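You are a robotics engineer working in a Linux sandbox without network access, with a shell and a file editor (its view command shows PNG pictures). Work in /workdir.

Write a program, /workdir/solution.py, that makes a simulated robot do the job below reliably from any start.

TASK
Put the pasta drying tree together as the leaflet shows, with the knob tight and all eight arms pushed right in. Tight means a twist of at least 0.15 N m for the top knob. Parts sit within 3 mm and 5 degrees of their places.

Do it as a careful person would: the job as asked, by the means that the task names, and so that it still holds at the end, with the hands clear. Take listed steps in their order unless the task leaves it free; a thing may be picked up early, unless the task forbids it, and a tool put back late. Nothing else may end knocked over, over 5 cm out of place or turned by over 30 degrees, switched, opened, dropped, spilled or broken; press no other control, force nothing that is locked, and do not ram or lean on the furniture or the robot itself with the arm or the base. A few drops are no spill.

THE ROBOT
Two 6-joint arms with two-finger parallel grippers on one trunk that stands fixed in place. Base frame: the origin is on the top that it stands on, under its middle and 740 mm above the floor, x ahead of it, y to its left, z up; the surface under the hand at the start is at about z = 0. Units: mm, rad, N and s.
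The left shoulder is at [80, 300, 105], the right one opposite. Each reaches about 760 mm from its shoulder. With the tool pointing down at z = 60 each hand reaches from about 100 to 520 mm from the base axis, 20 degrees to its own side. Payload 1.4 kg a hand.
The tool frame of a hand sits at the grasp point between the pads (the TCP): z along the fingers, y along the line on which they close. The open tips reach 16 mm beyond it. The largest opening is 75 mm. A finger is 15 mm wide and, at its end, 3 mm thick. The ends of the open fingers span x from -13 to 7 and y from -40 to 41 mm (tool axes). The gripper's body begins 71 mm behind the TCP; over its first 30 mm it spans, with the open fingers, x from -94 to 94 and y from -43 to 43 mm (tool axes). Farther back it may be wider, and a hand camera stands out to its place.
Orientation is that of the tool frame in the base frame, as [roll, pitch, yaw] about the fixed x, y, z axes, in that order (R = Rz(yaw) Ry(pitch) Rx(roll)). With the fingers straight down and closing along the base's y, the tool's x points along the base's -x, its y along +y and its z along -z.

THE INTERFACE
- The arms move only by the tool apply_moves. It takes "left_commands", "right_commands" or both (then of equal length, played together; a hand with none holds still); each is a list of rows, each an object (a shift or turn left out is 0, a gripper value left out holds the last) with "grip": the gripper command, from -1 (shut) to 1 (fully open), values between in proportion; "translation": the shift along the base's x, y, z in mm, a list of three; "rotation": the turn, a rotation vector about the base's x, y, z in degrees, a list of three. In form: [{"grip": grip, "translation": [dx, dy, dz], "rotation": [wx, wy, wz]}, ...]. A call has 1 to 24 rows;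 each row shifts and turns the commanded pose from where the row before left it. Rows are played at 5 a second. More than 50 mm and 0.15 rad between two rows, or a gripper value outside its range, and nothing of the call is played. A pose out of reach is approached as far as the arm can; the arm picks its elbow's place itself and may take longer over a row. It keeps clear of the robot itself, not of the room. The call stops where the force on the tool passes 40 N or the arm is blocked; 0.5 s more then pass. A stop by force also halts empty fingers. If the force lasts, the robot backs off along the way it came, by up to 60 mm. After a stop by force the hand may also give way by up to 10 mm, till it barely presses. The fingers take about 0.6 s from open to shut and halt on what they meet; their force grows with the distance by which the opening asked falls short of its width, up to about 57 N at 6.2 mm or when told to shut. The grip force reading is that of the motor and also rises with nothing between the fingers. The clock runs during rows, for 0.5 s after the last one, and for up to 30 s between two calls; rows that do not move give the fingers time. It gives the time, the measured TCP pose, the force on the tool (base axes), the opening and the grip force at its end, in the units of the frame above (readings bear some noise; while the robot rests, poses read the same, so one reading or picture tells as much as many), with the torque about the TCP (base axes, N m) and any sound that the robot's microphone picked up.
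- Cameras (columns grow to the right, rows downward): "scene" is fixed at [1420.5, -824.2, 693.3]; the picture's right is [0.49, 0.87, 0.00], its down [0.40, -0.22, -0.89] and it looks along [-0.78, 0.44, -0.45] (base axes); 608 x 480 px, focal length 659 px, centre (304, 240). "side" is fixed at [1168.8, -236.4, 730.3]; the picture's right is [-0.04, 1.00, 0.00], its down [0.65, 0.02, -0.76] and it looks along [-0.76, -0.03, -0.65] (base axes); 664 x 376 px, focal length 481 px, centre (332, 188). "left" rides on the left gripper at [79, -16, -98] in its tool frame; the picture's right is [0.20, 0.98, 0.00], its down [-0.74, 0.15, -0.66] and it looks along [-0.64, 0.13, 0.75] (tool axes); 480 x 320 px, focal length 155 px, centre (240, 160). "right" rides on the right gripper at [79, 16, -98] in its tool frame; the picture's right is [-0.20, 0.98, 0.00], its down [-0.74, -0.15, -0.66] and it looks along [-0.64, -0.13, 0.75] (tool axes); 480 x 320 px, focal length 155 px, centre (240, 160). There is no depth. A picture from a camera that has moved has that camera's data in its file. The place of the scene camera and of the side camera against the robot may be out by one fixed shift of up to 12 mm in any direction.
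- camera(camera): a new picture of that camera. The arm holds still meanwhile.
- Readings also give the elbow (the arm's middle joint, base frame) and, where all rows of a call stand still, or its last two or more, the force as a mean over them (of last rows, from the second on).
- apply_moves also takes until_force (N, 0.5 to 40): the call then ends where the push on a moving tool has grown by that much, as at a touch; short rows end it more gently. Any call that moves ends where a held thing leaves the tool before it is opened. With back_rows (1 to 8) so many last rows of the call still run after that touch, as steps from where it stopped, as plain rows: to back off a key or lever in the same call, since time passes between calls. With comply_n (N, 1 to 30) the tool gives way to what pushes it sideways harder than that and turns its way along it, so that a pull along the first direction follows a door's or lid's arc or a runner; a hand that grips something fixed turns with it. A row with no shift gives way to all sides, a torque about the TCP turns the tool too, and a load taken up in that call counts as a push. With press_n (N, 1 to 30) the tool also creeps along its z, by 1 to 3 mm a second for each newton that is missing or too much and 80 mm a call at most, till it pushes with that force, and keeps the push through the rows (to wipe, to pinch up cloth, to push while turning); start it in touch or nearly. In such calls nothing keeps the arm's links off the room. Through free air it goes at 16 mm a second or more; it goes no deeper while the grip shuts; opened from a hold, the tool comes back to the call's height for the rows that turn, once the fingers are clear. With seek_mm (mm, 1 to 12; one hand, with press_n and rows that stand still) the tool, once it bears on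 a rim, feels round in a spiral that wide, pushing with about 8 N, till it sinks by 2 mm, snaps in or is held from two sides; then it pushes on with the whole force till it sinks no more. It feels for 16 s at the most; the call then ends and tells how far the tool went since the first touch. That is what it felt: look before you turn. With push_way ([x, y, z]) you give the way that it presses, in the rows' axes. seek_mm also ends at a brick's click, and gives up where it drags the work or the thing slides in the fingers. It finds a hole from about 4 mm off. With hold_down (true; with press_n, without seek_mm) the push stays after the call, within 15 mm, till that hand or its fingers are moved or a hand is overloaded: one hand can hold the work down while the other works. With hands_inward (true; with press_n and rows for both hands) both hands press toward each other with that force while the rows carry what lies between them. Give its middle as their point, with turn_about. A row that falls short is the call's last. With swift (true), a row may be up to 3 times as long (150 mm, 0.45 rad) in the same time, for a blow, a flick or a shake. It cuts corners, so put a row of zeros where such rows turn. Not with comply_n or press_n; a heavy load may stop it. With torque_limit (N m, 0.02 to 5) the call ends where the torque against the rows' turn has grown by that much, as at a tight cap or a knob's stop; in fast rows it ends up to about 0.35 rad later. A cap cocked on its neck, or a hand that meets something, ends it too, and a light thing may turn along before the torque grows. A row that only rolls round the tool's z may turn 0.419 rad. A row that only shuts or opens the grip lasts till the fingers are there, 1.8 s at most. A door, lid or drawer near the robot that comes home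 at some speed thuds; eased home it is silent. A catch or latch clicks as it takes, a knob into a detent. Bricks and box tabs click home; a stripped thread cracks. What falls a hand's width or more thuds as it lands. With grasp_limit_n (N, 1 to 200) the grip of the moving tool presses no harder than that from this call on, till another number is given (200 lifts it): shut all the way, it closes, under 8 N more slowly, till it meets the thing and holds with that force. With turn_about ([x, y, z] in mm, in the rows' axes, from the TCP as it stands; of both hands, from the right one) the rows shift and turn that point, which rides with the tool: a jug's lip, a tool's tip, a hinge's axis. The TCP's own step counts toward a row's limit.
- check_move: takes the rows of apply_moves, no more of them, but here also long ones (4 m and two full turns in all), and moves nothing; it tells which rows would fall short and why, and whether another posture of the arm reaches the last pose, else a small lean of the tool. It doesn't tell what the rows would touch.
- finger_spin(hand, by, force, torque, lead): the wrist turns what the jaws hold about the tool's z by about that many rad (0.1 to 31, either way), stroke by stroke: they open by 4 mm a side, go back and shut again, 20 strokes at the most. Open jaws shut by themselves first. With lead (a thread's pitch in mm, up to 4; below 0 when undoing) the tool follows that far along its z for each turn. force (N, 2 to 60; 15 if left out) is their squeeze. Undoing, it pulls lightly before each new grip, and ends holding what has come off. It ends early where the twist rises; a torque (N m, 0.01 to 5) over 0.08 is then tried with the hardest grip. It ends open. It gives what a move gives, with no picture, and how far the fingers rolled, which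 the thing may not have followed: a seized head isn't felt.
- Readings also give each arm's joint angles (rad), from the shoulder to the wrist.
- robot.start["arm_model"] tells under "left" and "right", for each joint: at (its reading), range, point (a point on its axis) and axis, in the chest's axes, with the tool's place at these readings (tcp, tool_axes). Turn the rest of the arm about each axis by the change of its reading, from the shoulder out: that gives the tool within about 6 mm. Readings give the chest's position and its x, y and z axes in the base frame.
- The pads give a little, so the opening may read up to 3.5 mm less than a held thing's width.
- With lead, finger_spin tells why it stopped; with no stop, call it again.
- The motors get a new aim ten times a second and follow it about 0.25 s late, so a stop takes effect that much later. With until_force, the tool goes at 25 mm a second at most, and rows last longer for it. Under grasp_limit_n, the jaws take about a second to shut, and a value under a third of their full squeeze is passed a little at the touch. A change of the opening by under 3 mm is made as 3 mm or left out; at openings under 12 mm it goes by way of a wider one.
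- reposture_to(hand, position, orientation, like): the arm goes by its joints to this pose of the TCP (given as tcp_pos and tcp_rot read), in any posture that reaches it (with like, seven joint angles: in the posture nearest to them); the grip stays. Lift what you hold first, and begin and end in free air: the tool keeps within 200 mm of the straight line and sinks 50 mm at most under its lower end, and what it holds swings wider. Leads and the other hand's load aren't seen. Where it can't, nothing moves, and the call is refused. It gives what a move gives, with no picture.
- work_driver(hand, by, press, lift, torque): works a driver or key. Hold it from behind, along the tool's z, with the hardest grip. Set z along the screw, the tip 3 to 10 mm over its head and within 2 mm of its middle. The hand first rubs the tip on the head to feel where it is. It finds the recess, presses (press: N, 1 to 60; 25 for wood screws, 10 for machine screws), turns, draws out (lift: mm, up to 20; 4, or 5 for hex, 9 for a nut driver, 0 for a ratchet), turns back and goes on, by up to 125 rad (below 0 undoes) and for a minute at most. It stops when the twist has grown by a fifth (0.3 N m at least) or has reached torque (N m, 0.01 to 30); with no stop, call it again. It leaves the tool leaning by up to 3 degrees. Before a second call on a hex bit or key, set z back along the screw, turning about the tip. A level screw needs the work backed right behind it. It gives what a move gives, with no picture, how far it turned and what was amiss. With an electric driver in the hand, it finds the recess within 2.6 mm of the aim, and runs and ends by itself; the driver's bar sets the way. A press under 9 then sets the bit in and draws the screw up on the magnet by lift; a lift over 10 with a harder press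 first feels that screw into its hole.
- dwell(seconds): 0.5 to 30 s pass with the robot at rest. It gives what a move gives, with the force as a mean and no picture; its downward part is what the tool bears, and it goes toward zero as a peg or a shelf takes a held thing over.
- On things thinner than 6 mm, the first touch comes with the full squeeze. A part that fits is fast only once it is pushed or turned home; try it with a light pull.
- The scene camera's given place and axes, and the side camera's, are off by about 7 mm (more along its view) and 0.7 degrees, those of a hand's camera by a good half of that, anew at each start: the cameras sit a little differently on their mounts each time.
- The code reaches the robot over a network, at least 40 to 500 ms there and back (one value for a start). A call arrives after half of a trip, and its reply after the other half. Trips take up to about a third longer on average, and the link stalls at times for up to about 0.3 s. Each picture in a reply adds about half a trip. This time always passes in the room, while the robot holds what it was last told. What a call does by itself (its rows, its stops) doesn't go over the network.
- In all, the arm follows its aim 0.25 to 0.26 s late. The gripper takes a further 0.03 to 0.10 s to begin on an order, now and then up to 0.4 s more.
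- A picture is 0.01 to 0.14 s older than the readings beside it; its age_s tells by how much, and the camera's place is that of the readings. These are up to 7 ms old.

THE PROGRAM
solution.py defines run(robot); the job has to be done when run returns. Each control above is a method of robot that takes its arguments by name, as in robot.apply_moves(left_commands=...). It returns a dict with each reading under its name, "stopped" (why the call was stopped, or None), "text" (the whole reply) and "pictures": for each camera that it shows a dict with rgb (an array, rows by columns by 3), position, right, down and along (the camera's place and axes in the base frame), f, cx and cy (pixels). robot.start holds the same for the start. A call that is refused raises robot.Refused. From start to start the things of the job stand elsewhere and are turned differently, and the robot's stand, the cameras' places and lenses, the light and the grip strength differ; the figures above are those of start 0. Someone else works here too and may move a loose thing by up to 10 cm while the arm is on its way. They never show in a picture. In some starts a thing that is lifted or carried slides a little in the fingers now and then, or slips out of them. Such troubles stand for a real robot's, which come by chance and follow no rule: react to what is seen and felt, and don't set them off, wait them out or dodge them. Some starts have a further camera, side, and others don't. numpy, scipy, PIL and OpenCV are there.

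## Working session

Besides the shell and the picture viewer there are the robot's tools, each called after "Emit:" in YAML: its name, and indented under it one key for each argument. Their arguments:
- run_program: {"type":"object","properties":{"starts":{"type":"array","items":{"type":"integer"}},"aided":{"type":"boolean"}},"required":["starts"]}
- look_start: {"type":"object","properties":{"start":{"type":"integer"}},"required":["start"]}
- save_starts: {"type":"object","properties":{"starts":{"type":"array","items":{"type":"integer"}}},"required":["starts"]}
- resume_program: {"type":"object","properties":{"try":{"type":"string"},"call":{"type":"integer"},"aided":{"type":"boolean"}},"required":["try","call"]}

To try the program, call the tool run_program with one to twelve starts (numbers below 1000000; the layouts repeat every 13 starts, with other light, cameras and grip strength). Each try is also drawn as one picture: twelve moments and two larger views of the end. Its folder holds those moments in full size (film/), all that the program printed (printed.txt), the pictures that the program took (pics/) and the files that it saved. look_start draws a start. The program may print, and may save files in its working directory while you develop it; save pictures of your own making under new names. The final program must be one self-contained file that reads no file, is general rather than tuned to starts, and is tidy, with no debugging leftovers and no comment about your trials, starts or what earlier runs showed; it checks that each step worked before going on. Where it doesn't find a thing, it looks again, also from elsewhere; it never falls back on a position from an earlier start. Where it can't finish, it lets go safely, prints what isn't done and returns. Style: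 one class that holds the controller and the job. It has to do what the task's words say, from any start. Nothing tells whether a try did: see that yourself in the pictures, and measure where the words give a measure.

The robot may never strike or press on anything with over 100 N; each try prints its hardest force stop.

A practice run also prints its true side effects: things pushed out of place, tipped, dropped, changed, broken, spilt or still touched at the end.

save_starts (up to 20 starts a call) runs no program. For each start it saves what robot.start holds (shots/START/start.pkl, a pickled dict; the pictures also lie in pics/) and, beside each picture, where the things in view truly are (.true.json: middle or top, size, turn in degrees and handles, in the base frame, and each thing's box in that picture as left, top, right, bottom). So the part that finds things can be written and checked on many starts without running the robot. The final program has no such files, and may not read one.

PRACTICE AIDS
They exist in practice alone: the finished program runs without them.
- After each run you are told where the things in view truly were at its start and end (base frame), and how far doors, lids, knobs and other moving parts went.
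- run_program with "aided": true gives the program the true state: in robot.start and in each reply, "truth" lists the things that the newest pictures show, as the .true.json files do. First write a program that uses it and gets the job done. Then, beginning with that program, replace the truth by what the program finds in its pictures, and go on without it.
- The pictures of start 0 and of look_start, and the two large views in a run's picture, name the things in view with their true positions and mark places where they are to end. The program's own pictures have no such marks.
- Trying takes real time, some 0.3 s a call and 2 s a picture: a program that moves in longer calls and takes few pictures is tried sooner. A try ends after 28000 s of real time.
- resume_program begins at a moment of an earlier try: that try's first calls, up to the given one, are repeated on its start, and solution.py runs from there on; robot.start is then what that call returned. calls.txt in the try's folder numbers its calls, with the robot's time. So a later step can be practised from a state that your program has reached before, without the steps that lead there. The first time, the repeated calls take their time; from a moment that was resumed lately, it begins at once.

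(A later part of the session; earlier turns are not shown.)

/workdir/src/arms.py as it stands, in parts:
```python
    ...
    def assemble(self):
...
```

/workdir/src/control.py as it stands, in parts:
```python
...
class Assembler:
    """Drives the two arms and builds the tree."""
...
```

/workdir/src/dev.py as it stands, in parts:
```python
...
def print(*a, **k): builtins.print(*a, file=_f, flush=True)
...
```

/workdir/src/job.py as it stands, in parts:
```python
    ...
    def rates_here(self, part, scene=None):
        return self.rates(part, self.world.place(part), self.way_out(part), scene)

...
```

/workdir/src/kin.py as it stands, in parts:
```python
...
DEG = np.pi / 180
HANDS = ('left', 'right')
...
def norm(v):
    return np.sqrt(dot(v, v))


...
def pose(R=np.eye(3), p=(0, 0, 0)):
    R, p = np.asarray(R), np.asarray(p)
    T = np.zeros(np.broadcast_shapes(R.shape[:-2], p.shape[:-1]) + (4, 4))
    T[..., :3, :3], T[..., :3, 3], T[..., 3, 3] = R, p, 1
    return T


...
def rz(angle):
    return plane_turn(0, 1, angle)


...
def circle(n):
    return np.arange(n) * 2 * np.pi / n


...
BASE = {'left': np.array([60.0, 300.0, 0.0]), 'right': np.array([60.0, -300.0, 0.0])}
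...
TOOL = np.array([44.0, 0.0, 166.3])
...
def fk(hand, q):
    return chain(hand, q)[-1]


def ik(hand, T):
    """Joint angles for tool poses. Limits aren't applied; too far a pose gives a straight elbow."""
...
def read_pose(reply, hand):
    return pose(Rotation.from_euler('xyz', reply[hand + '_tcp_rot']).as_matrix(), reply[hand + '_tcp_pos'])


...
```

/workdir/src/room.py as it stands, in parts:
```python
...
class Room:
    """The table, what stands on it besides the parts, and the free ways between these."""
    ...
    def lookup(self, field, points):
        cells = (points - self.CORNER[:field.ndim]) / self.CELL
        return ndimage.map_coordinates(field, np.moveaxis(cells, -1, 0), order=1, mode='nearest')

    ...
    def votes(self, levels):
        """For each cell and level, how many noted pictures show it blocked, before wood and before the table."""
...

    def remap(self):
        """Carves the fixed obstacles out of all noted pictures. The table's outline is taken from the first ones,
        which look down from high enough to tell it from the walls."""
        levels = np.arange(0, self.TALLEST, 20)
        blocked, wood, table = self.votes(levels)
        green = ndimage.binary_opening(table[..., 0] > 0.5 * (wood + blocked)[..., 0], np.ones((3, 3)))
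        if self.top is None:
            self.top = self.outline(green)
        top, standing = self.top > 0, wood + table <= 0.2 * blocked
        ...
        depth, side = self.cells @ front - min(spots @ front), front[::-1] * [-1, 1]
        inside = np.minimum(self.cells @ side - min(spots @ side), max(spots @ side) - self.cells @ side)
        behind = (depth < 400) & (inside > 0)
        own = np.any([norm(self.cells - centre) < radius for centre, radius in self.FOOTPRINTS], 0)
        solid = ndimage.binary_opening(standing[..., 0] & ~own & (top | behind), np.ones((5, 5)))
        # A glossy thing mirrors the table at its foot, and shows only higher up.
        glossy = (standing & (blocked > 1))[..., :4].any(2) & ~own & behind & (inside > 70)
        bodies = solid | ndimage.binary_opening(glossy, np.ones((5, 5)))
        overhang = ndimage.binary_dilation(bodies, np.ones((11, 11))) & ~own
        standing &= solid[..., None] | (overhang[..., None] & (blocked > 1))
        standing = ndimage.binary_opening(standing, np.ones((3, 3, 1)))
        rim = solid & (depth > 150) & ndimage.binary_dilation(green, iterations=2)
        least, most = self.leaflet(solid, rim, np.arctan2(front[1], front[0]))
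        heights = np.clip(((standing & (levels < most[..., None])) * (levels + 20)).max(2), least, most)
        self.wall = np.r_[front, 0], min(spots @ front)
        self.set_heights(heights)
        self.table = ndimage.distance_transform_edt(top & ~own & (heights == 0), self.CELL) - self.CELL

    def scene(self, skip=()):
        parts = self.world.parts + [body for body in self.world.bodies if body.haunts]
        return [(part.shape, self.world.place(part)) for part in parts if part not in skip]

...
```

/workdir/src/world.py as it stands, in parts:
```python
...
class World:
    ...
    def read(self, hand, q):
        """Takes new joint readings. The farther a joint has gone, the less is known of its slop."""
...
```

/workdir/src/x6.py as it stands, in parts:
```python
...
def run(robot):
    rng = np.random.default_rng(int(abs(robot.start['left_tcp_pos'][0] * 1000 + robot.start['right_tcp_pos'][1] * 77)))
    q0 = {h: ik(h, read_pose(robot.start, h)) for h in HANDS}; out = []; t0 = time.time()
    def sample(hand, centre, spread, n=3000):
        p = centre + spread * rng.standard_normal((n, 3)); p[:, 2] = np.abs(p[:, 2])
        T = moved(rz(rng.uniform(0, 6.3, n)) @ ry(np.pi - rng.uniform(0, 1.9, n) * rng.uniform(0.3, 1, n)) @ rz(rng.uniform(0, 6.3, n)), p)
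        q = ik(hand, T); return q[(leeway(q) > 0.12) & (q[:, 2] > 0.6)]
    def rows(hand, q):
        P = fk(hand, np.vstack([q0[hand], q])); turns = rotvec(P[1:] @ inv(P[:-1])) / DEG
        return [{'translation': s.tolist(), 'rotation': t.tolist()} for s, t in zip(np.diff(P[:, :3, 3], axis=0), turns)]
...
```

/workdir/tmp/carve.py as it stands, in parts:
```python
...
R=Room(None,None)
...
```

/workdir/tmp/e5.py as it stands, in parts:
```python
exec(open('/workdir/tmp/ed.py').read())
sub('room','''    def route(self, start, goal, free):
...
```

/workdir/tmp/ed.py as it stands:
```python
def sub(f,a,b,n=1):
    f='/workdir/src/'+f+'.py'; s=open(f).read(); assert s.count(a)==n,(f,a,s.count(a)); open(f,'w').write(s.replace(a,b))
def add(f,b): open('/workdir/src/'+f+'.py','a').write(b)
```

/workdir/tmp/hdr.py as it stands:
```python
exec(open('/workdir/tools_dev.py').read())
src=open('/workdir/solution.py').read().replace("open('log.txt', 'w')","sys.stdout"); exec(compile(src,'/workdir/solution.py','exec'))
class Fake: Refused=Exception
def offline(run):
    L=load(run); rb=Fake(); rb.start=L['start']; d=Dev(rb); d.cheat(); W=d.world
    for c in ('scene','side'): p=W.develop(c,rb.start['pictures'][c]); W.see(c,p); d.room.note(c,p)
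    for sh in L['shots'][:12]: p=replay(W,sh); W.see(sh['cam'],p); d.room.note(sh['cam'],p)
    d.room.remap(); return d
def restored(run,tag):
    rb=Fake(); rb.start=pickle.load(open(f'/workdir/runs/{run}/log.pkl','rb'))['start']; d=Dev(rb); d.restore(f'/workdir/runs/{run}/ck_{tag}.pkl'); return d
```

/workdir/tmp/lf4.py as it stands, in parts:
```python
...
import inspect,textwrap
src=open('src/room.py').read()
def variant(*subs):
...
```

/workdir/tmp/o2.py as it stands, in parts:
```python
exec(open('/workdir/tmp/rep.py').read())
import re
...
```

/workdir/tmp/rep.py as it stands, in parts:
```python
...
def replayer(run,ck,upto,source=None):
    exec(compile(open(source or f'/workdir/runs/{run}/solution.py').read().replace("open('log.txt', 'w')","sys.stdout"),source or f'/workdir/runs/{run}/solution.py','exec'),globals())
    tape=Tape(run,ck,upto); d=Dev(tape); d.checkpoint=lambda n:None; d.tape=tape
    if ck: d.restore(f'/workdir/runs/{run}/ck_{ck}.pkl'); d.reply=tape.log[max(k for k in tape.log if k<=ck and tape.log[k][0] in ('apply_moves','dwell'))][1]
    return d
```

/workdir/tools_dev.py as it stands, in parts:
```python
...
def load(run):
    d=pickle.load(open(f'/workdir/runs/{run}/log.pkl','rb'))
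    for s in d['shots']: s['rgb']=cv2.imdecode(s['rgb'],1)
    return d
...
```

View /workdir/tmp/m.png

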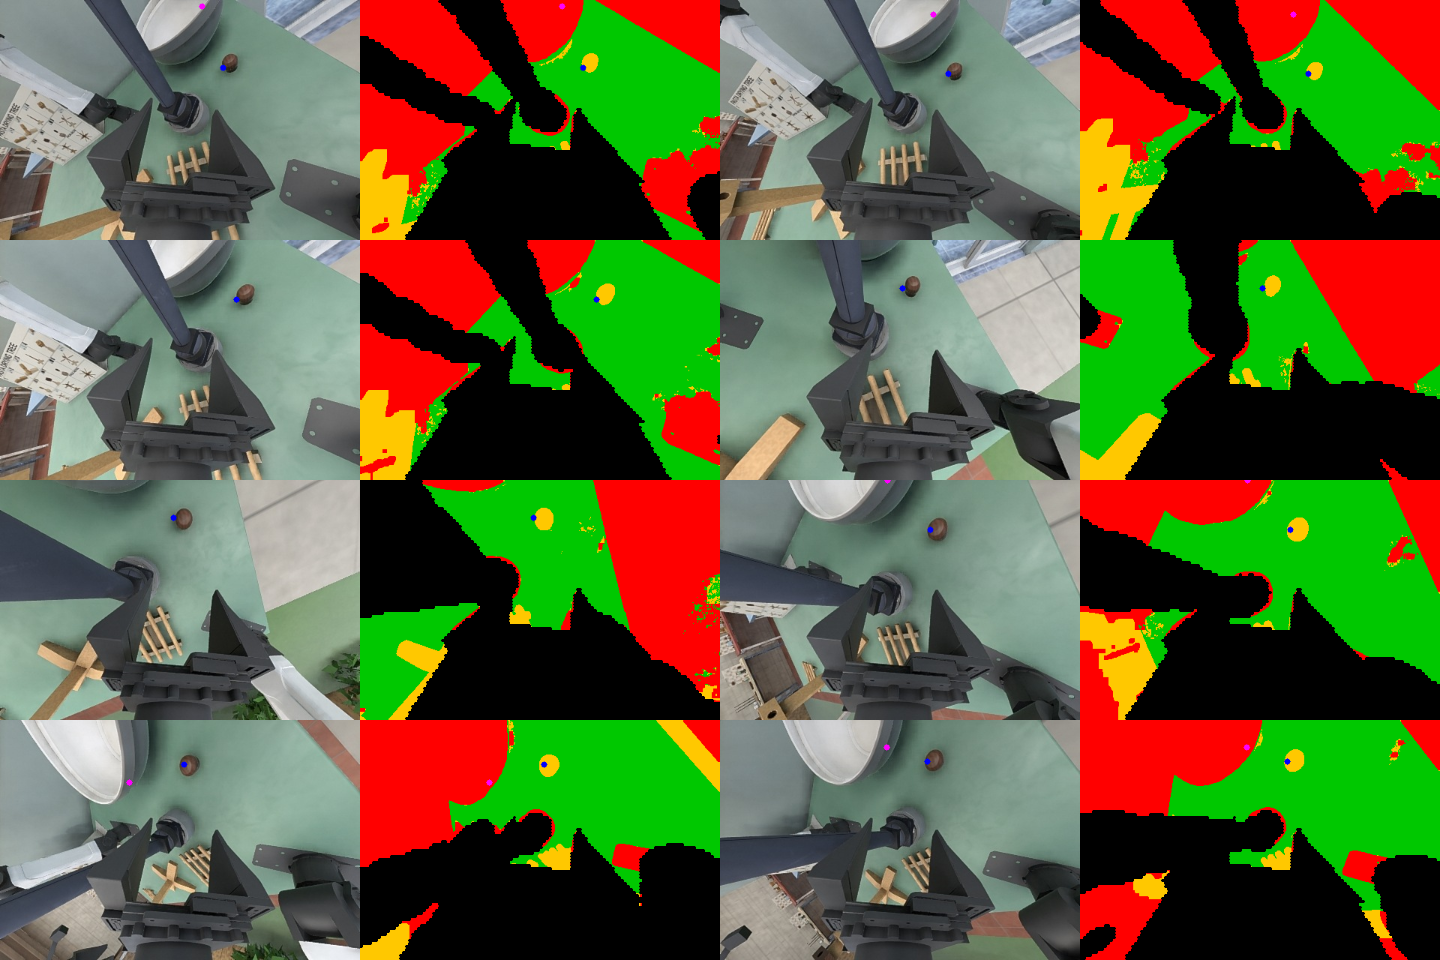

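```bash
cd /workdir && cat > tmp/p3.py <<'E'
exec(open('/workdir/tmp/hdr.py').read())
RUN='043_start58'; d=restored(RUN,384); W=d.world; R=d.room
lv=np.arange(0,290,20); b,w,t=R.votes(lv); c=np.rint((np.array([-146,61])-R.CORNER[:2])/10).astype(int)
print('y   ',' '.join('%6d'%R.cells[c[0],j,1] for j in range(c[1]-14,c[1]+4)))
for k in range(14,-1,-1): print('%4d'%lv[k],' '.join('%3d/%-2d'%(b[c[0],j,k],(w+t)[c[0],j,k]) for j in range(c[1]-14,c[1]+4)))
E
./py tmp/p3.py; cat tmp/votes.py tmp/carve.py; ls tmp/votes* tmp/*.npz 2>/dev/null | head -40
```

```text
y       -80    -70    -60    -50    -40    -30    -20    -10      0     10     20     30     40     50     60     70     80     90
 280   4/0    4/0    4/0    5/0    4/0    4/0    2/0    2/0    2/0    1/0    1/0    2/0    2/0    2/0    3/0    3/0    4/0    4/0 
 260   5/0    5/0    5/0    5/0    5/0    5/0    2/0    2/0    2/0    1/0    1/0    2/0    2/0    2/0    2/0    3/0    4/0    5/0 
 240   8/0    8/0    8/0    8/0    8/0    8/0    8/0    4/0    3/0    2/0    2/0    3/0    3/0    3/0    3/0    4/0    5/0    5/0 
 220  12/0   12/0   12/0   12/0   12/0   12/0   12/0    9/0    9/0    8/0    8/0   10/0   10/0    9/0    7/0    8/0    8/0    8/0 
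 200  12/0   12/0   12/0   12/0   12/0   12/0   12/0   10/0   10/0   10/0    9/0   10/0   11/0   11/0   12/0   12/0   11/0   11/1 
 180  16/0   17/0   17/0   18/0   18/0   18/0   16/0   13/0   13/0   11/0   11/0   12/0   12/0   12/0   12/0   13/1   11/3    9/5 
 160  19/0   19/0   19/0   20/0   19/0   19/0   19/0   16/0   16/0   16/0   15/0   16/0   15/0   14/1   11/4   10/6   13/6   12/8 
 140  20/0   20/0   21/0   22/0   22/0   22/0   23/0   20/0   21/0   22/0   21/0   19/0   20/2   19/7   15/12  10/17  11/18  13/17
 120  23/0   24/0   26/0   27/0   28/0   28/0   28/0   24/0   25/0   26/0   25/0   20/6   18/12   9/21   7/25   5/27   5/27   5/27
 100  28/0   29/0   29/0   29/0   30/0   31/0   31/0   28/0   30/0   26/5   19/13  12/19   5/29   3/30   3/30   2/31   4/30   4/30
  80  30/0   31/0   31/0   31/0   31/0   31/0   35/0   30/3   17/16   7/26   6/27   1/32   3/32   2/32   2/32   2/32   3/32   3/32
  60  31/0   32/0   32/0   34/0   35/0   35/0    3/32  10/23   5/28   1/32   1/32   1/32   2/32   0/34   0/34   1/33   2/32   3/32
  40  30/3   31/3   22/13   8/27   1/35   2/33   2/34   0/35   2/32   1/32   1/32   0/32   2/32   0/34   0/34   0/34   0/34   0/34
  20  13/21   9/25   3/32   0/36   0/36   0/36   0/37   2/33   2/32   1/32   1/32   0/32   0/32   2/33   2/33   2/33   2/33   0/35
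   0   1/33   0/35   0/35   0/36   0/37   0/37   2/35   2/32   1/32   1/32   1/32   0/32   0/32   2/32   2/33   2/33   0/35   0/35
import sys; sys.argv=sys.argv[:1]
__name__='x'; exec(open('/workdir/tmp/fake.py').read()); sv=surveyed
out={}
for s in (0,1,2,3,4,5,6,7,8,9,10,11,25):
    d=sv(s); out['s%d'%s]=(s,d.room.dev[0],[(p.name,d.world.place(p)) for p in d.world.parts])
pickle.dump(out,open('tmp/votes_a.pkl','wb'))
exec(open('/workdir/tools_dev.py').read())
D={**pickle.load(open('tmp/votes_a.pkl','rb')),**pickle.load(open('tmp/votes_b.pkl','rb'))}
R=Room(None,None)
def bowl(s): return np.array([-135,205.]) if s%13 in (4,8,9) else np.array([-243,-95.])
ims=[]
for k,(s,votes,parts) in D.items():
    R.votes=lambda l:votes[1:]; R.remap(); b=bowl(s); P=np.r_[b,125]+129*rz(circle(60))[:,:3,0]; P=P[norm(P-BASE['left']-[0,0,125])>135]
    miss=np.minimum(R.lookup(R.space,P),P@R.wall[0]-R.wall[1]).max()
    im=showmap(R,truth(s)).copy()[::-1,::-1].copy(); c=(b-R.CORNER[:2])/5; cv2.circle(im,(int(c[1]),int(c[0])),26,(255,255,255)); im=im[::-1,::-1].copy(); cv2.putText(im,'%s miss %.0f'%(k,miss),(5,20),0,.7,(255,255,255)); ims.append(cv2.resize(im,None,fx=.75,fy=.75,interpolation=cv2.INTER_AREA))
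cv2.imwrite('tmp/m.png',np.vstack([np.hstack(ims[i:i+7]) for i in range(0,28,7)])[...,::-1])
tmp/votes.py
tmp/votes2.py
tmp/votes_a.pkl
tmp/votes_b.pkl
tmp/votes_c.pkl
```

```bash
cd /workdir && cat > tmp/p4.py <<'E'
exec(open('/workdir/tmp/hdr.py').read())
import inspect,textwrap
base=open('src/room.py').read(); base=textwrap.dedent(base[base.index('    def remap'):base.index('    def scene')])
def variant(r):
    g={}; s=base if r is None else base.replace("ndimage.binary_dilation(bodies, np.ones((11, 11)))","(ndimage.distance_transform_edt(~bodies) <= %s)"%r); exec(s,globals(),g); return g['remap']
D={}
for f in 'abc': D.update({f+str(k):v for k,v in pickle.load(open(f'tmp/votes_{f}.pkl','rb')).items()})
print(len(D),list(D)[::6])
def bowl(s): return np.array([-135,205.]) if s%13 in (4,8,9) else np.array([-243,-95.])
def miss(R,s):
    P=np.r_[bowl(s),125]+129*rz(circle(60))[:,:3,0]; P=P[norm(P-BASE['left']-[0,0,125])>135]
    return np.minimum(R.lookup(R.space,P),P@R.wall[0]-R.wall[1]).max()
V={r:variant(r) for r in (None,5,4,3,2)}
for r,f in V.items():
    m=[]
    for k,(s,votes,parts) in D.items():
        R=Room(None,None); R.votes=lambda l:votes[-3:]; f(R); m.append(miss(R,s))
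    print(r,np.sort(m)[::-1][:14].round())
for RUN,ck in (('043_start58',301),('043_start58',337),('043_start58',384),('043_start58',626)):
    d=restored(RUN,ck); R=d.room; R.slack=0; v=R.votes(np.arange(0,290,20)); R.votes=lambda l:v; k=d.world.part['knob']
    for r,f in V.items():
        f(R); print(ck,r,'miss %.0f'%miss(R,6),{h:round((c[0]+k.shape.grasps[2]).min(),1) for h,c in d.rates_here(k).items()})
E
./py tmp/p4.py
```

```text
36 ['as0', 'as6', 'as25', 'br19+4', 'br24', 'cstart1_449']
None [28. 24. 23. 23. 21. 21. 18. 14. 10. 10.  5.  4.  3.  1.]
5 [28. 24. 23. 23. 21. 21. 18. 18. 13. 12.  5.  4.  3.  1.]
4 [31. 30. 28. 24. 23. 23. 21. 20. 20. 17. 12.  5.  4.  4.]
3 [41. 35. 28. 25. 24. 23. 23. 21. 21. 17. 14. 12.  7.  7.]
2 [51. 39. 28. 26. 24. 24. 24. 23. 23. 21. 17. 17. 16. 15.]
301 None miss -10 {'left': inf, 'right': inf}
301 5 miss -10 {'left': inf, 'right': inf}
301 4 miss -10 {'left': inf, 'right': inf}
301 3 miss -2 {'left': inf, 'right': inf}
301 2 miss 5 {'left': inf, 'right': inf}
337 None miss -6 {'left': inf, 'right': inf}
337 5 miss -6 {'left': 8.9, 'right': inf}
337 4 miss -6 {'left': 1.2, 'right': 28.6}
337 3 miss -2 {'left': 1.2, 'right': 28.6}
337 2 miss 11 {'left': 0.7, 'right': 28.6}
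384 None miss -9 {'left': inf, 'right': inf}
384 5 miss -9 {'left': 8.5, 'right': inf}
384 4 miss -9 {'left': 1.2, 'right': 30.5}
384 3 miss -0 {'left': 1.2, 'right': 30.5}
384 2 miss 12 {'left': 0.7, 'right': 30.5}
626 None miss -10 {'left': inf, 'right': inf}
626 5 miss -10 {'left': 8.7, 'right': inf}
626 4 miss -9 {'left': 1.4, 'right': 31.3}
626 3 miss -0 {'left': 1.2, 'right': 31.3}
626 2 miss 12 {'left': 0.7, 'right': 31.3}
```

```bash
cd /workdir && awk '/STEP push in arm 6 1/{p=1} p' runs/043_start61/log.txt | cut -c1-330 | head -42
```

```text
[1198 #397 t=2496] STEP push in arm 6 1
[1198 #397 t=2496] PAIR ('dark hub', 1) 5 7.0 [ 7. 11. 10.]
[1198 #397 t=2496] FETCH dowel direct 7.0 left detour inf None
[1198 #397 t=2496] TAKE left dowel [ -2.07   7.73  -0.    80.19 -61.53  80.19] [-29.94  18.44 107.28  51.46  14.28 -11.47]
[1202 #398 t=2512] hover [ 0.04 -0.03  0.01 -0.    0.   -0.  ] [0.23 0.42 0.32 0.1  0.19 0.25]
[1205 #399 t=2516] at grasp [ 0.77 -1.56  0.51  0.27  0.06  0.57]
[1208 #400 t=2521] lifted 11.6 [-0.04 -0.19 -1.17  0.06  1.1   0.1 ] [0.25 0.79 0.35 0.89 0.24 0.53]
  | 1213 apply_moves None ['right hand out of reach, approached as far as the arm can: row 11 (row 11: joint 1 at its end (1 is at the shoulder); short by 12.0 mm and 0.035 rad)']
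[1213 #401 t=2538] FAILURE a move of the right arm was hindered
[1213 #401 t=2538] STEP push in arm 6 2
  | 1217 apply_moves None ['right hand out of reach, approached as far as the arm can: row 3 (row 3: joint 6 at its end (1 is at the shoulder); short by 10.0 mm and 0.087 rad)']
  | 1224 apply_moves None ['right hand out of reach, approached as far as the arm can: row 1 (row 1: joint 1, 4, 6 at its end (1 is at the shoulder); short by 5.0 mm and 0.017 rad)']
[1224 #406 t=2555] FAILURE a move of the right arm was hindered
[1224 #406 t=2555] STEP push in arm 6 3
  | 1227 apply_moves None ['right hand out of reach, approached as far as the arm can: row 1 (row 1: joint 4, 6 at its end (1 is at the shoulder); short by 12.0 mm and 0.052 rad)']
  | 1235 apply_moves None ['right hand out of reach, approached as far as the arm can: row 1 (row 1: joint 1, 4, 6 at its end (1 is at the shoulder); short by 12.0 mm and 0.035 rad)']
[1235 #411 t=2572] FAILURE a move of the right arm was hindered
[1235 #411 t=2572] STEP push in arm 6 4
  | 1239 apply_moves None ['right hand out of reach, approached as far as the arm can: row 1 (row 1: joint 4, 6 at its end (1 is at the shoulder); short by 12.0 mm and 0.052 rad)']
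  | 1247 apply_moves None ['right hand out of reach, approached as far as the arm can: row 1 (row 1: joint 4, 6 at its end (1 is at the shoulder); short by 12.0 mm and 0.035 rad)']
[1247 #416 t=2595] FAILURE a move of the right arm was hindered
[1247 #416 t=2595] STEP push in arm 6 5
  | 1251 apply_moves None ['right hand out of reach, approached as far as the arm can: row 1 (row 1: joint 4, 6 at its end (1 is at the shoulder); short by 12.0 mm and 0.052 rad)']
  | 1258 apply_moves None ['right hand out of reach, approached as far as the arm can: row 1 (row 1: joint 4, 6 at its end (1 is at the shoulder); short by 14.0 mm and 0.052 rad)']
[1258 #421 t=2616] FAILURE a move of the right arm was hindered
[1258 #421 t=2616] STEP push in arm 6 6
  | 1261 apply_moves None ['right hand out of reach, approached as far as the arm can: row 1 (row 1: joint 4, 6 at its end (1 is at the shoulder); short by 12.0 mm and 0.052 rad)']
  | 1268 apply_moves None ['right hand out of reach, approached as far as the arm can: row 1 (row 1: joint 4, 6 at its end (1 is at the shoulder); short by 23.0 mm and 0.07 rad)']
[1268 #426 t=2632] FAILURE a move of the right arm was hindered
[1268 #426 t=2632] STEP push in arm 6 7
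  | 1271 apply_moves None ['right hand out of reach, approached as far as the arm can: row 1 (row 1: joint 4, 6 at its end (1 is at the shoulder); short by 11.0 mm and 0.052 rad)']
  | 1280 apply_moves None ['right hand out of reach, approached as far as the arm can: row 1 (row 1: joint 4, 6 at its end (1 is at the shoulder); short by 11.0 mm and 0.035 rad)']
[1280 #431 t=2654] FAILURE a move of the right arm was hindered
[1280 #431 t=2654] STEP push in arm 6 8
  | 1284 apply_moves None ['right hand out of reach, approached as far as the arm can: row 1 (row 1: joint 4, 6 at its end (1 is at the shoulder); short by 11.0 mm and 0.052 rad)']
  | 1292 apply_moves None ['right hand out of reach, approached as far as the arm can: row 1 (row 1: joint 4, 6 at its end (1 is at the shoulder); short by 14.0 mm and 0.052 rad)']
[1292 #436 t=2678] FAILURE a move of the right arm was hindered
[1296 #437 t=2691] put dowel [-0.39 -2.58  0.43  0.09  0.07 -0.11]
  | 1302 apply_moves None ['right hand out of reach, approached as far as the arm can: row 1 (row 1: joint 4, 6 at its end (1 is at the shoulder); short by 12.0 mm and 0.052 rad)']
  | 1303 apply_moves None ['right hand out of reach, approached as far as the arm can: row 1 (row 1: joint 4, 6 at its end (1 is at the shoulder); short by 13.0 mm and 0.052 rad)']
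  | 1304 apply_moves None ['right hand out of reach, approached as far as the arm can: row 1 (row 1: joint 4, 6 at its end (1 is at the shoulder); short by 12.0 mm and 0.052 rad)']
Not done: push in arm 6, push in arm 7, push in arm 8, check the arms. At the last try a move of the right arm was hindered.
```

```bash
cd /workdir && cat > tmp/e6.py <<'E'
exec(open('/workdir/tmp/ed.py').read())
sub('room',"overhang = ndimage.binary_dilation(bodies, np.ones((11, 11))) & ~own","overhang = (ndimage.distance_transform_edt(~bodies) <= 5 - self.slack / 6) & ~own")
E
./py tmp/e6.py
cat > tmp/p5.py <<'E'
exec(open('/workdir/tmp/rep.py').read())
np.set_printoptions(precision=0,suppress=True)
d=replayer('043_start61',1198,1224); W=d.world; t=d.tape
op=Assembler.play
def play(self,hand,c,vetted=True):
    if hand=='right' and t.n>1208: print('play',t.n,len(c),[f.name for f in traceback.extract_stack()[-5:-1]]); print(c/DEG)
    return op(self,hand,c,vetted)
Assembler.play=play; d.say=lambda *a:None
try: d.assemble()
except Stop as e: print(e)
for n in (1197,1210,1211,1212,1213,1214,1217,1224,1227,1235,1304):
    r=t.log[n][1]
    if 'right_joint angles' in r: print(n,t.log[n][0],np.array(r['right_joint angles'])/DEG,ik('right',read_pose(r,'right'))/DEG,r['right_tcp_pos'])
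E
./py tmp/p5.py 2>&1 | grep -v "^  |" | head -90; sed -n '/^def ik/,/^def [a-z]*(/p' src/kin.py; grep -n -A8 "^def leeway" src/kin.py; grep -n "Q_LOW\|Q_HIGH" src/kin.py
```

```text
play 1211 30 ['watch', 'view', 'go', 'follow']
[[ -32.73   17.37   59.29 -143.26    4.13   63.5 ]
 [ -32.14   16.99   59.56 -139.7     3.59   64.16]
 [ -30.95   16.33   59.91 -132.57    2.5    64.4 ]
 [ -29.4    15.47   60.37 -123.23    1.07   64.71]
 [ -27.85   14.6    60.83 -113.89   -0.36   65.02]
 [ -26.29   13.74   61.3  -104.56   -1.79   65.33]
 [ -24.74   12.87   61.76  -95.24   -3.22   65.63]
 [ -23.19   12.     62.23  -85.92   -4.65   65.94]
 [ -21.63   11.13   62.69  -76.6    -6.08   66.25]
 [ -20.08   10.26   63.16  -67.17   -7.51   66.56]
 [ -18.52    9.39   63.63  -57.7    -8.93   66.87]
 [ -16.97    8.52   64.09  -48.24  -10.36   67.18]
 [ -15.42    7.66   64.56  -38.78  -11.78   67.49]
 [ -13.86    6.79   65.02  -29.33  -13.21   67.79]
 [ -12.31    5.93   65.48  -19.89  -14.63   68.1 ]
 [ -10.41    5.73   65.91  -10.54  -15.39   68.27]
 [  -8.44    5.68   66.32   -1.22  -16.     68.4 ]
 [  -6.46    5.64   66.73    8.08  -16.62   68.53]
 [  -4.49    5.59   67.15   17.38  -17.23   68.66]
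 [  -2.51    5.55   67.55   26.66  -17.87   68.8 ]
 [  -0.54    5.51   67.96   35.93  -18.5    68.93]
 [   1.44    5.48   68.36   45.18  -19.14   69.06]
 [   3.41    5.44   68.76   54.43  -19.77   69.2 ]
 [   5.39    5.41   69.16   63.66  -20.41   69.33]
 [   7.26    5.38   69.54   72.38  -21.01   69.45]
 [   8.28    5.37   69.74   77.18  -21.33   69.52]
 [   8.85    5.36   69.86   79.81  -21.52   69.56]
 [   9.01    5.36   69.89   80.59  -21.57   69.57]
 [   9.01    5.36   69.89   80.59  -21.57   69.57]
 [   9.01    5.36   69.89   80.59  -21.57   69.57]]
play 1216 14 ['recover', 'park', 'go', 'follow']
[[ -8.34   4.62  66.55   7.5  -15.32  66.04]
 [ -9.1    3.87  66.01  10.43 -14.59  62.98]
 [-10.62   2.37  65.22  16.27 -13.14  56.86]
 [-12.61   0.41  65.09  23.94 -11.22  48.84]
 [-14.61  -1.56  64.95  31.6   -9.3   40.81]
 [-16.61  -3.52  64.82  39.26  -7.37  32.78]
 [-18.6   -5.48  64.69  46.91  -5.45  24.76]
 [-20.6   -7.44  64.56  54.56  -3.54  16.73]
 [-22.59  -9.4   64.43  62.2   -1.62   8.7 ]
 [-23.98 -10.75  64.34  67.5   -0.29   3.13]
 [-24.74 -11.5   64.29  70.42   0.44   0.07]
 [-25.14 -11.9   64.27  71.96   0.83  -1.56]
 [-25.14 -11.9   64.27  71.96   0.83  -1.56]
 [-25.14 -11.9   64.27  71.96   0.83  -1.56]]
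play 1223 12 ['watch', 'view', 'go', 'follow']
[[ -8.96   2.7   67.69  15.33 -17.09  63.16]
 [ -8.3    2.24  68.76  18.41 -18.59  63.54]
 [ -6.98   1.7   70.88  24.54 -21.6   63.71]
 [ -5.24   1.    73.66  32.58 -25.55  63.94]
 [ -3.5    0.3   76.44  40.61 -29.51  64.16]
 [ -1.76  -0.4   79.22  48.62 -33.46  64.38]
 [ -0.11  -1.06  81.86  56.24 -37.23  64.6 ]
 [  0.8   -1.42  83.31  60.43 -39.31  64.71]
 [  1.3   -1.62  84.11  62.74 -40.45  64.78]
 [  1.45  -1.68  84.35  63.44 -40.79  64.8 ]
 [  1.45  -1.68  84.35  63.44 -40.79  64.8 ]
 [  1.45  -1.68  84.35  63.44 -40.79  64.8 ]]
(1225, 'dwell', 'dwell')
1197 apply_moves [ 146.62  -55.92    0.     38.27   86.57   85.03 -116.6 ] [ -33.33   18.61   58.47 -146.15    5.02   63.43] [165.1, -339.6, 573.7]
1210 apply_moves [ 146.62  -55.98    0.     38.39   86.69   84.91 -116.6 ] [ -33.35   18.62   58.55 -146.19    5.05   63.44] [165.3, -339.9, 573.5]
1212 apply_moves [ 163.41  -55.98    0.     49.68  -23.78  100.61 -113.39] [-16.58   9.98  64.09 -44.06 -10.67  66.61] [477.9, -350.9, 680.3]
1213 apply_moves [ 172.29  -55.81    0.     54.09  -76.2   106.28 -112.01] [ -7.75   6.2   66.82   4.81 -16.39  68.05] [553.0, -280.2, 527.1]
1214 dwell [ 172.29  -55.69    0.     54.09  -76.2   106.28 -111.9 ] [ -7.69   6.21  66.69   5.04 -16.28  68.07] [552.9, -280.0, 527.2]
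1217 apply_moves [ 170.51  -53.57    0.     54.49  -83.59  105.6  -117.11] [ -9.5    3.92  66.25  12.49 -15.59  62.92] [539.7, -296.7, 516.6]
1224 apply_moves [ 170.51  -53.51    0.     54.6   -86.17  105.83 -117.23] [ -9.5    3.79  66.38  14.87 -15.83  62.83] [539.0, -296.0, 507.3]
1227 apply_moves [ 170.51  -53.4     0.     54.72  -86.69  105.83 -117.23] [ -9.54   3.65  66.31  15.44 -15.91  62.75] [537.8, -295.9, 506.6]
1235 apply_moves [ 170.51  -53.23    0.     54.72  -86.8   105.83 -117.23] [ -9.5    3.44  66.34  15.46 -15.72  62.83] [536.6, -295.9, 508.0]
1304 apply_moves [ 169.88  -49.1     0.     48.41  -87.09  106.11 -117.4 ] [-10.02   5.01  61.    21.9  -16.08  62.54] [533.5, -298.8, 510.3]
def ik(hand, T):
    """Joint angles for tool poses. Limits aren't applied; too far a pose gives a straight elbow."""
    R = T[..., :3, :3]
    wrist = T[..., :3, 3] - R @ TOOL - BASE[hand]
    azimuth = np.arctan2(wrist[..., 1], wrist[..., 0])
    L = rz(-azimuth)[..., :3, :3] @ R
    pitch = np.arctan2(L[..., 0, 2], L[..., 2, 2]) % (2 * np.pi)
    r = norm(wrist[..., :2]) - LINKS[1, 0] - LINKS[4, 2] * np.sin(pitch)
    z = wrist[..., 2] - LINKS[1, 2] - LINKS[4, 2] * np.cos(pitch)
    upper, fore = norm(LINKS[2:4])
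    bend = np.arccos(np.clip((r * r + z * z - upper ** 2 - fore ** 2) / (2 * upper * fore), -1, 1))
    shoulder = np.arctan2(r, z) - np.arctan2(fore * np.sin(bend), upper + fore * np.cos(bend))
    elbow = bend - np.arctan2(LINKS[3, 0], LINKS[3, 2])
    return np.stack([azimuth, shoulder, elbow, wrap(pitch - shoulder - elbow),
                     np.arcsin(np.clip(-L[..., 1, 2], -1, 1)), np.arctan2(L[..., 1, 0], L[..., 1, 1])], -1)


def leeway(q):
188:def leeway(q):
189-    """How far the joints are from their nearest limit."""
190-    return np.minimum(q - Q_LOW, Q_HIGH - q).min(-1)
191-
192-
193-def screws(frames):
194-    """The small move, in the base frame, that each joint makes per rad."""
195-    axes = np.array([F[:3, a] for F, a in zip(frames, AXES)])
196-    return np.vstack([np.cross([F[:3, 3] for F in frames[:6]], axes).T, axes.T])
147:Q_LOW = np.array([-2.58, -1.0, 0.30, -1.535, -1.53, -2.059])
148:Q_HIGH = np.array([2.58, 2.05, 3.05, 1.535, 1.53, 2.059])
190:    return np.minimum(q - Q_LOW, Q_HIGH - q).min(-1)
```

```bash
cd /workdir && cat > tmp/p6.py <<'E'
exec(open('/workdir/tmp/hdr.py').read())
import glob
np.set_printoptions(precision=0,suppress=True)
def rad(h,q): w=(fk(h,q)@pose(p=-TOOL))[...,:3,3]-BASE[h]; return w[...,0]*np.cos(q[...,0])+w[...,1]*np.sin(q[...,0])
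print(Assembler.PARKED['right'][::6]/DEG,rad('right',Assembler.PARKED['right'][::6]))
L=pickle.load(open('runs/043_start61/log.pkl','rb'))['log']; last=None
for n,name,r in L:
    if 'right_joint angles' in r and 1140<n<1200:
        q=np.delete(r['right_joint angles'],2); 
        if last is None or norm(q-last)>.05: print(n,q/DEG,ik('right',read_pose(r,'right'))/DEG,'r %.0f'%rad('right',q))
        last=q
for RUN in sorted(glob.glob('runs/04[123]_start*')):
    if not glob.glob(RUN+'/log.pkl'): continue
    L=pickle.load(open(RUN+'/log.pkl','rb'))['log']; out=[]
    for h in HANDS:
        Q=np.array([np.delete(r[h+'_joint angles'],2) for n,name,r in L if h+'_joint angles' in r]); out.append(np.sort(np.unique(rad(h,Q).round()))[:4])
    print(RUN[5:],*out,end='; ')
E
./py tmp/p6.py; awk '/^\[11[5-9]/' runs/043_start61/log.txt | cut -c1-150 | head -20; sed -n 140,190p src/kin.py
```

```text
[[-25. -12.  65.  72.   0.   0.]
 [-25. -30.  65.  72.   0.   0.]
 [-25.  15.  60.  72.   0.   0.]
 [-25. -18.  48.  72.   0.   0.]
 [-25. -26.  48.  72.   0.   0.]] [185.  50. 350.  81.  14.]
1142 [ 80. -17. 117.  44. 141. -45.] [ 80. -17. 117.  44.  51. -45.] r 238
1143 [ 92. -16. 108.  67. 147. -27.] [ 91. -16. 108.  67.  57. -27.] r 222
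1156 [130. -42.  67.  89. 115. -92.] [ -50.  -17.   71. -168.  -25.   88.] r -39
1157 [ 146.  -56.   38.   87.   85. -117.] [ -34.   19.   58. -146.    5.   63.] r -260
041_start38 [182. 183. 184. 185.] [177. 178. 179. 180.]
041_start40 [121. 151. 157. 158.] [163. 174. 178. 179.]
041_start41 [157. 158. 160. 172.] [153. 155. 160. 169.]
041_start43 [185. 186. 187. 190.] [-169.  -23.  -19.   46.]
041_start45 [185. 186. 188. 190.] [173. 174. 175. 176.]
041_start46 [186. 187. 188. 189.] [166. 168. 173. 174.]
041_start47 [189. 190. 191. 194.] [ 96.  97. 108. 131.]
041_start48 [143. 171. 183. 184.] [50. 51. 54. 75.]
041_start50 [125. 138. 150. 161.] [46. 47. 48. 49.]
042_start39 [148. 149. 150. 180.] [171. 172. 173. 175.]
042_start42 [177. 178. 179. 180.] [ 48.  49. 151. 171.]
042_start44 [176. 177. 178. 179.] [140. 163. 164. 165.]
042_start49 [144. 148. 150. 186.] [131. 165. 173. 174.]
042_start53 [168. 173. 179. 180.] [ 48.  49. 156. 161.]
042_start56 [185. 186. 187. 188.] [80. 91. 94. 97.]
042_start77 [160. 162. 166. 167.] [183. 184. 185. 186.]
042_start90 [162. 164. 165. 166.] [183. 184. 185. 187.]
043_start52 [147. 148. 185. 189.] [159. 160. 163. 164.]
043_start54 [154. 157. 160. 161.] [12. 13. 14. 15.]
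043_start55 [179. 180. 181. 182.] [184. 186. 188. 189.]
043_start57 [182. 183. 184. 185.] [178. 179. 182. 185.]
043_start58 [106. 110. 114. 115.] [179. 180. 181. 182.]
043_start59 [186. 187. 188. 189.] [174. 175. 176. 177.]
043_start60 [187. 188. 189. 190.] [114. 115. 118. 130.]
043_start61 [182. 183. 186. 187.] [-338. -337. -322. -321.]
043_start62 [136. 138. 139. 140.] [11. 12. 13. 14.]
043_start63 [135. 136. 162. 179.] [ 12.  13.  22. 150.]
[116 #44 t=260] lifted 57.7 [-0.84  0.13 -2.78  0.08  0.23  0.11] [0.31 0.65 0.41 0.28 0.3  0.49]
[119 #45 t=268]    event right nudged pale hub (0.48, 224) (0.88, 232) [-0.06  0.35 -7.17  0.08  0.14  0.22]
[1152 #384 t=2380] at grasp [-1.35  0.94 -0.27 -0.3  -0.2  -0.24]
[1155 #385 t=2385] lifted 11.3 [-3.07 -0.06 -1.49  0.11 -1.51  0.16] [0.39 0.97 0.62 0.75 0.35 0.53]
[1162 #387 t=2404] PLANT left ('dark hub', 3) ['left'] [  2.31   0.91 -33.5 ] [-82.88  15.96  90.69  -1.54 -27.4   75.37]
[1171 #388 t=2436]   centred 0.4
[1174 #389 t=2442]   pushed [-3.6  -0.61 -1.16] 
[1174 #389 t=2442]    given -0.1
[1177 #390 t=2449]   pushed [0.27 0.4  3.31] 
[1177 #390 t=2449]    given -0.9
[1180 #391 t=2456]   pushed [0.27 0.23 5.92] 
[1180 #391 t=2456]    given 0.2
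[1183 #392 t=2463]   pushed [0.24 0.29 9.48] 
[1183 #392 t=2463]    given 1.2
[1186 #393 t=2470]   pushed [ 0.29  0.33 14.11] 
[1186 #393 t=2470]    given 0.9
[1189 #394 t=2478]   pushed [ 0.09  0.48 16.01] 
[1189 #394 t=2478]    given 3.0
[1192 #395 t=2484]   pushed [ 0.03  0.53 16.06] 
[1192 #395 t=2484]    given 5.5
# ---------------------------------------------------------------- the arms

# Joints: azimuth, shoulder, elbow, wrist pitch, wrist yaw, roll.
BASE = {'left': np.array([60.0, 300.0, 0.0]), 'right': np.array([60.0, -300.0, 0.0])}
LINKS = np.array([(0, 0, 0), (20, 0, 105), (0, 0, 264), (-60, 0, 245), (0, 0, 74), (0, 0, 0)], float)
AXES = (2, 1, 1, 1, 0, 2)
TOOL = np.array([44.0, 0.0, 166.3])
Q_LOW = np.array([-2.58, -1.0, 0.30, -1.535, -1.53, -2.059])
Q_HIGH = np.array([2.58, 2.05, 3.05, 1.535, 1.53, 2.059])
STIFFNESS = 1000 * np.array([80, 80, 80, 10, 10, 10.0])
FRICTION, LOAD_FRICTION = np.array([0.32, 0.53, 0.75, 0.7, 0.65, 0.55]), np.array([0, 7, 6, 33, 33, 0]) / 1e5
SAG = np.array([0, -0.2, -0.2, 0, 0, 0]) * DEG
MASSES = ((1, 1.4, (0, 0, 132)), (2, 1.0, (-30, 0, 122)), (3, 0.45, (0, 0, 37)), (4, 0.4, (0, 0, 0)),
          (5, 0.7, (9, 0, 71)))


def chain(hand, q, links=LINKS):
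    """The frames of the six joints, and of the tool."""
    q = np.asarray(q)
    frames = [pose(p=BASE[hand])]
    for i, axis in enumerate(AXES):
        step = (rx, ry, rz)[axis](q[..., i])
        step[..., :3, 3] = links[i]
        frames.append(frames[-1] @ step)
    return frames[1:] + [frames[-1] @ pose(p=TOOL)]


def fk(hand, q):
    return chain(hand, q)[-1]


def ik(hand, T):
    """Joint angles for tool poses. Limits aren't applied; too far a pose gives a straight elbow."""
    R = T[..., :3, :3]
    wrist = T[..., :3, 3] - R @ TOOL - BASE[hand]
    azimuth = np.arctan2(wrist[..., 1], wrist[..., 0])
    L = rz(-azimuth)[..., :3, :3] @ R
    pitch = np.arctan2(L[..., 0, 2], L[..., 2, 2]) % (2 * np.pi)
    r = norm(wrist[..., :2]) - LINKS[1, 0] - LINKS[4, 2] * np.sin(pitch)
    z = wrist[..., 2] - LINKS[1, 2] - LINKS[4, 2] * np.cos(pitch)
    upper, fore = norm(LINKS[2:4])
    bend = np.arccos(np.clip((r * r + z * z - upper ** 2 - fore ** 2) / (2 * upper * fore), -1, 1))
    shoulder = np.arctan2(r, z) - np.arctan2(fore * np.sin(bend), upper + fore * np.cos(bend))
    elbow = bend - np.arctan2(LINKS[3, 0], LINKS[3, 2])
    return np.stack([azimuth, shoulder, elbow, wrap(pitch - shoulder - elbow),
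                     np.arcsin(np.clip(-L[..., 1, 2], -1, 1)), np.arctan2(L[..., 1, 0], L[..., 1, 1])], -1)


def leeway(q):
    """How far the joints are from their nearest limit."""
    return np.minimum(q - Q_LOW, Q_HIGH - q).min(-1)
```

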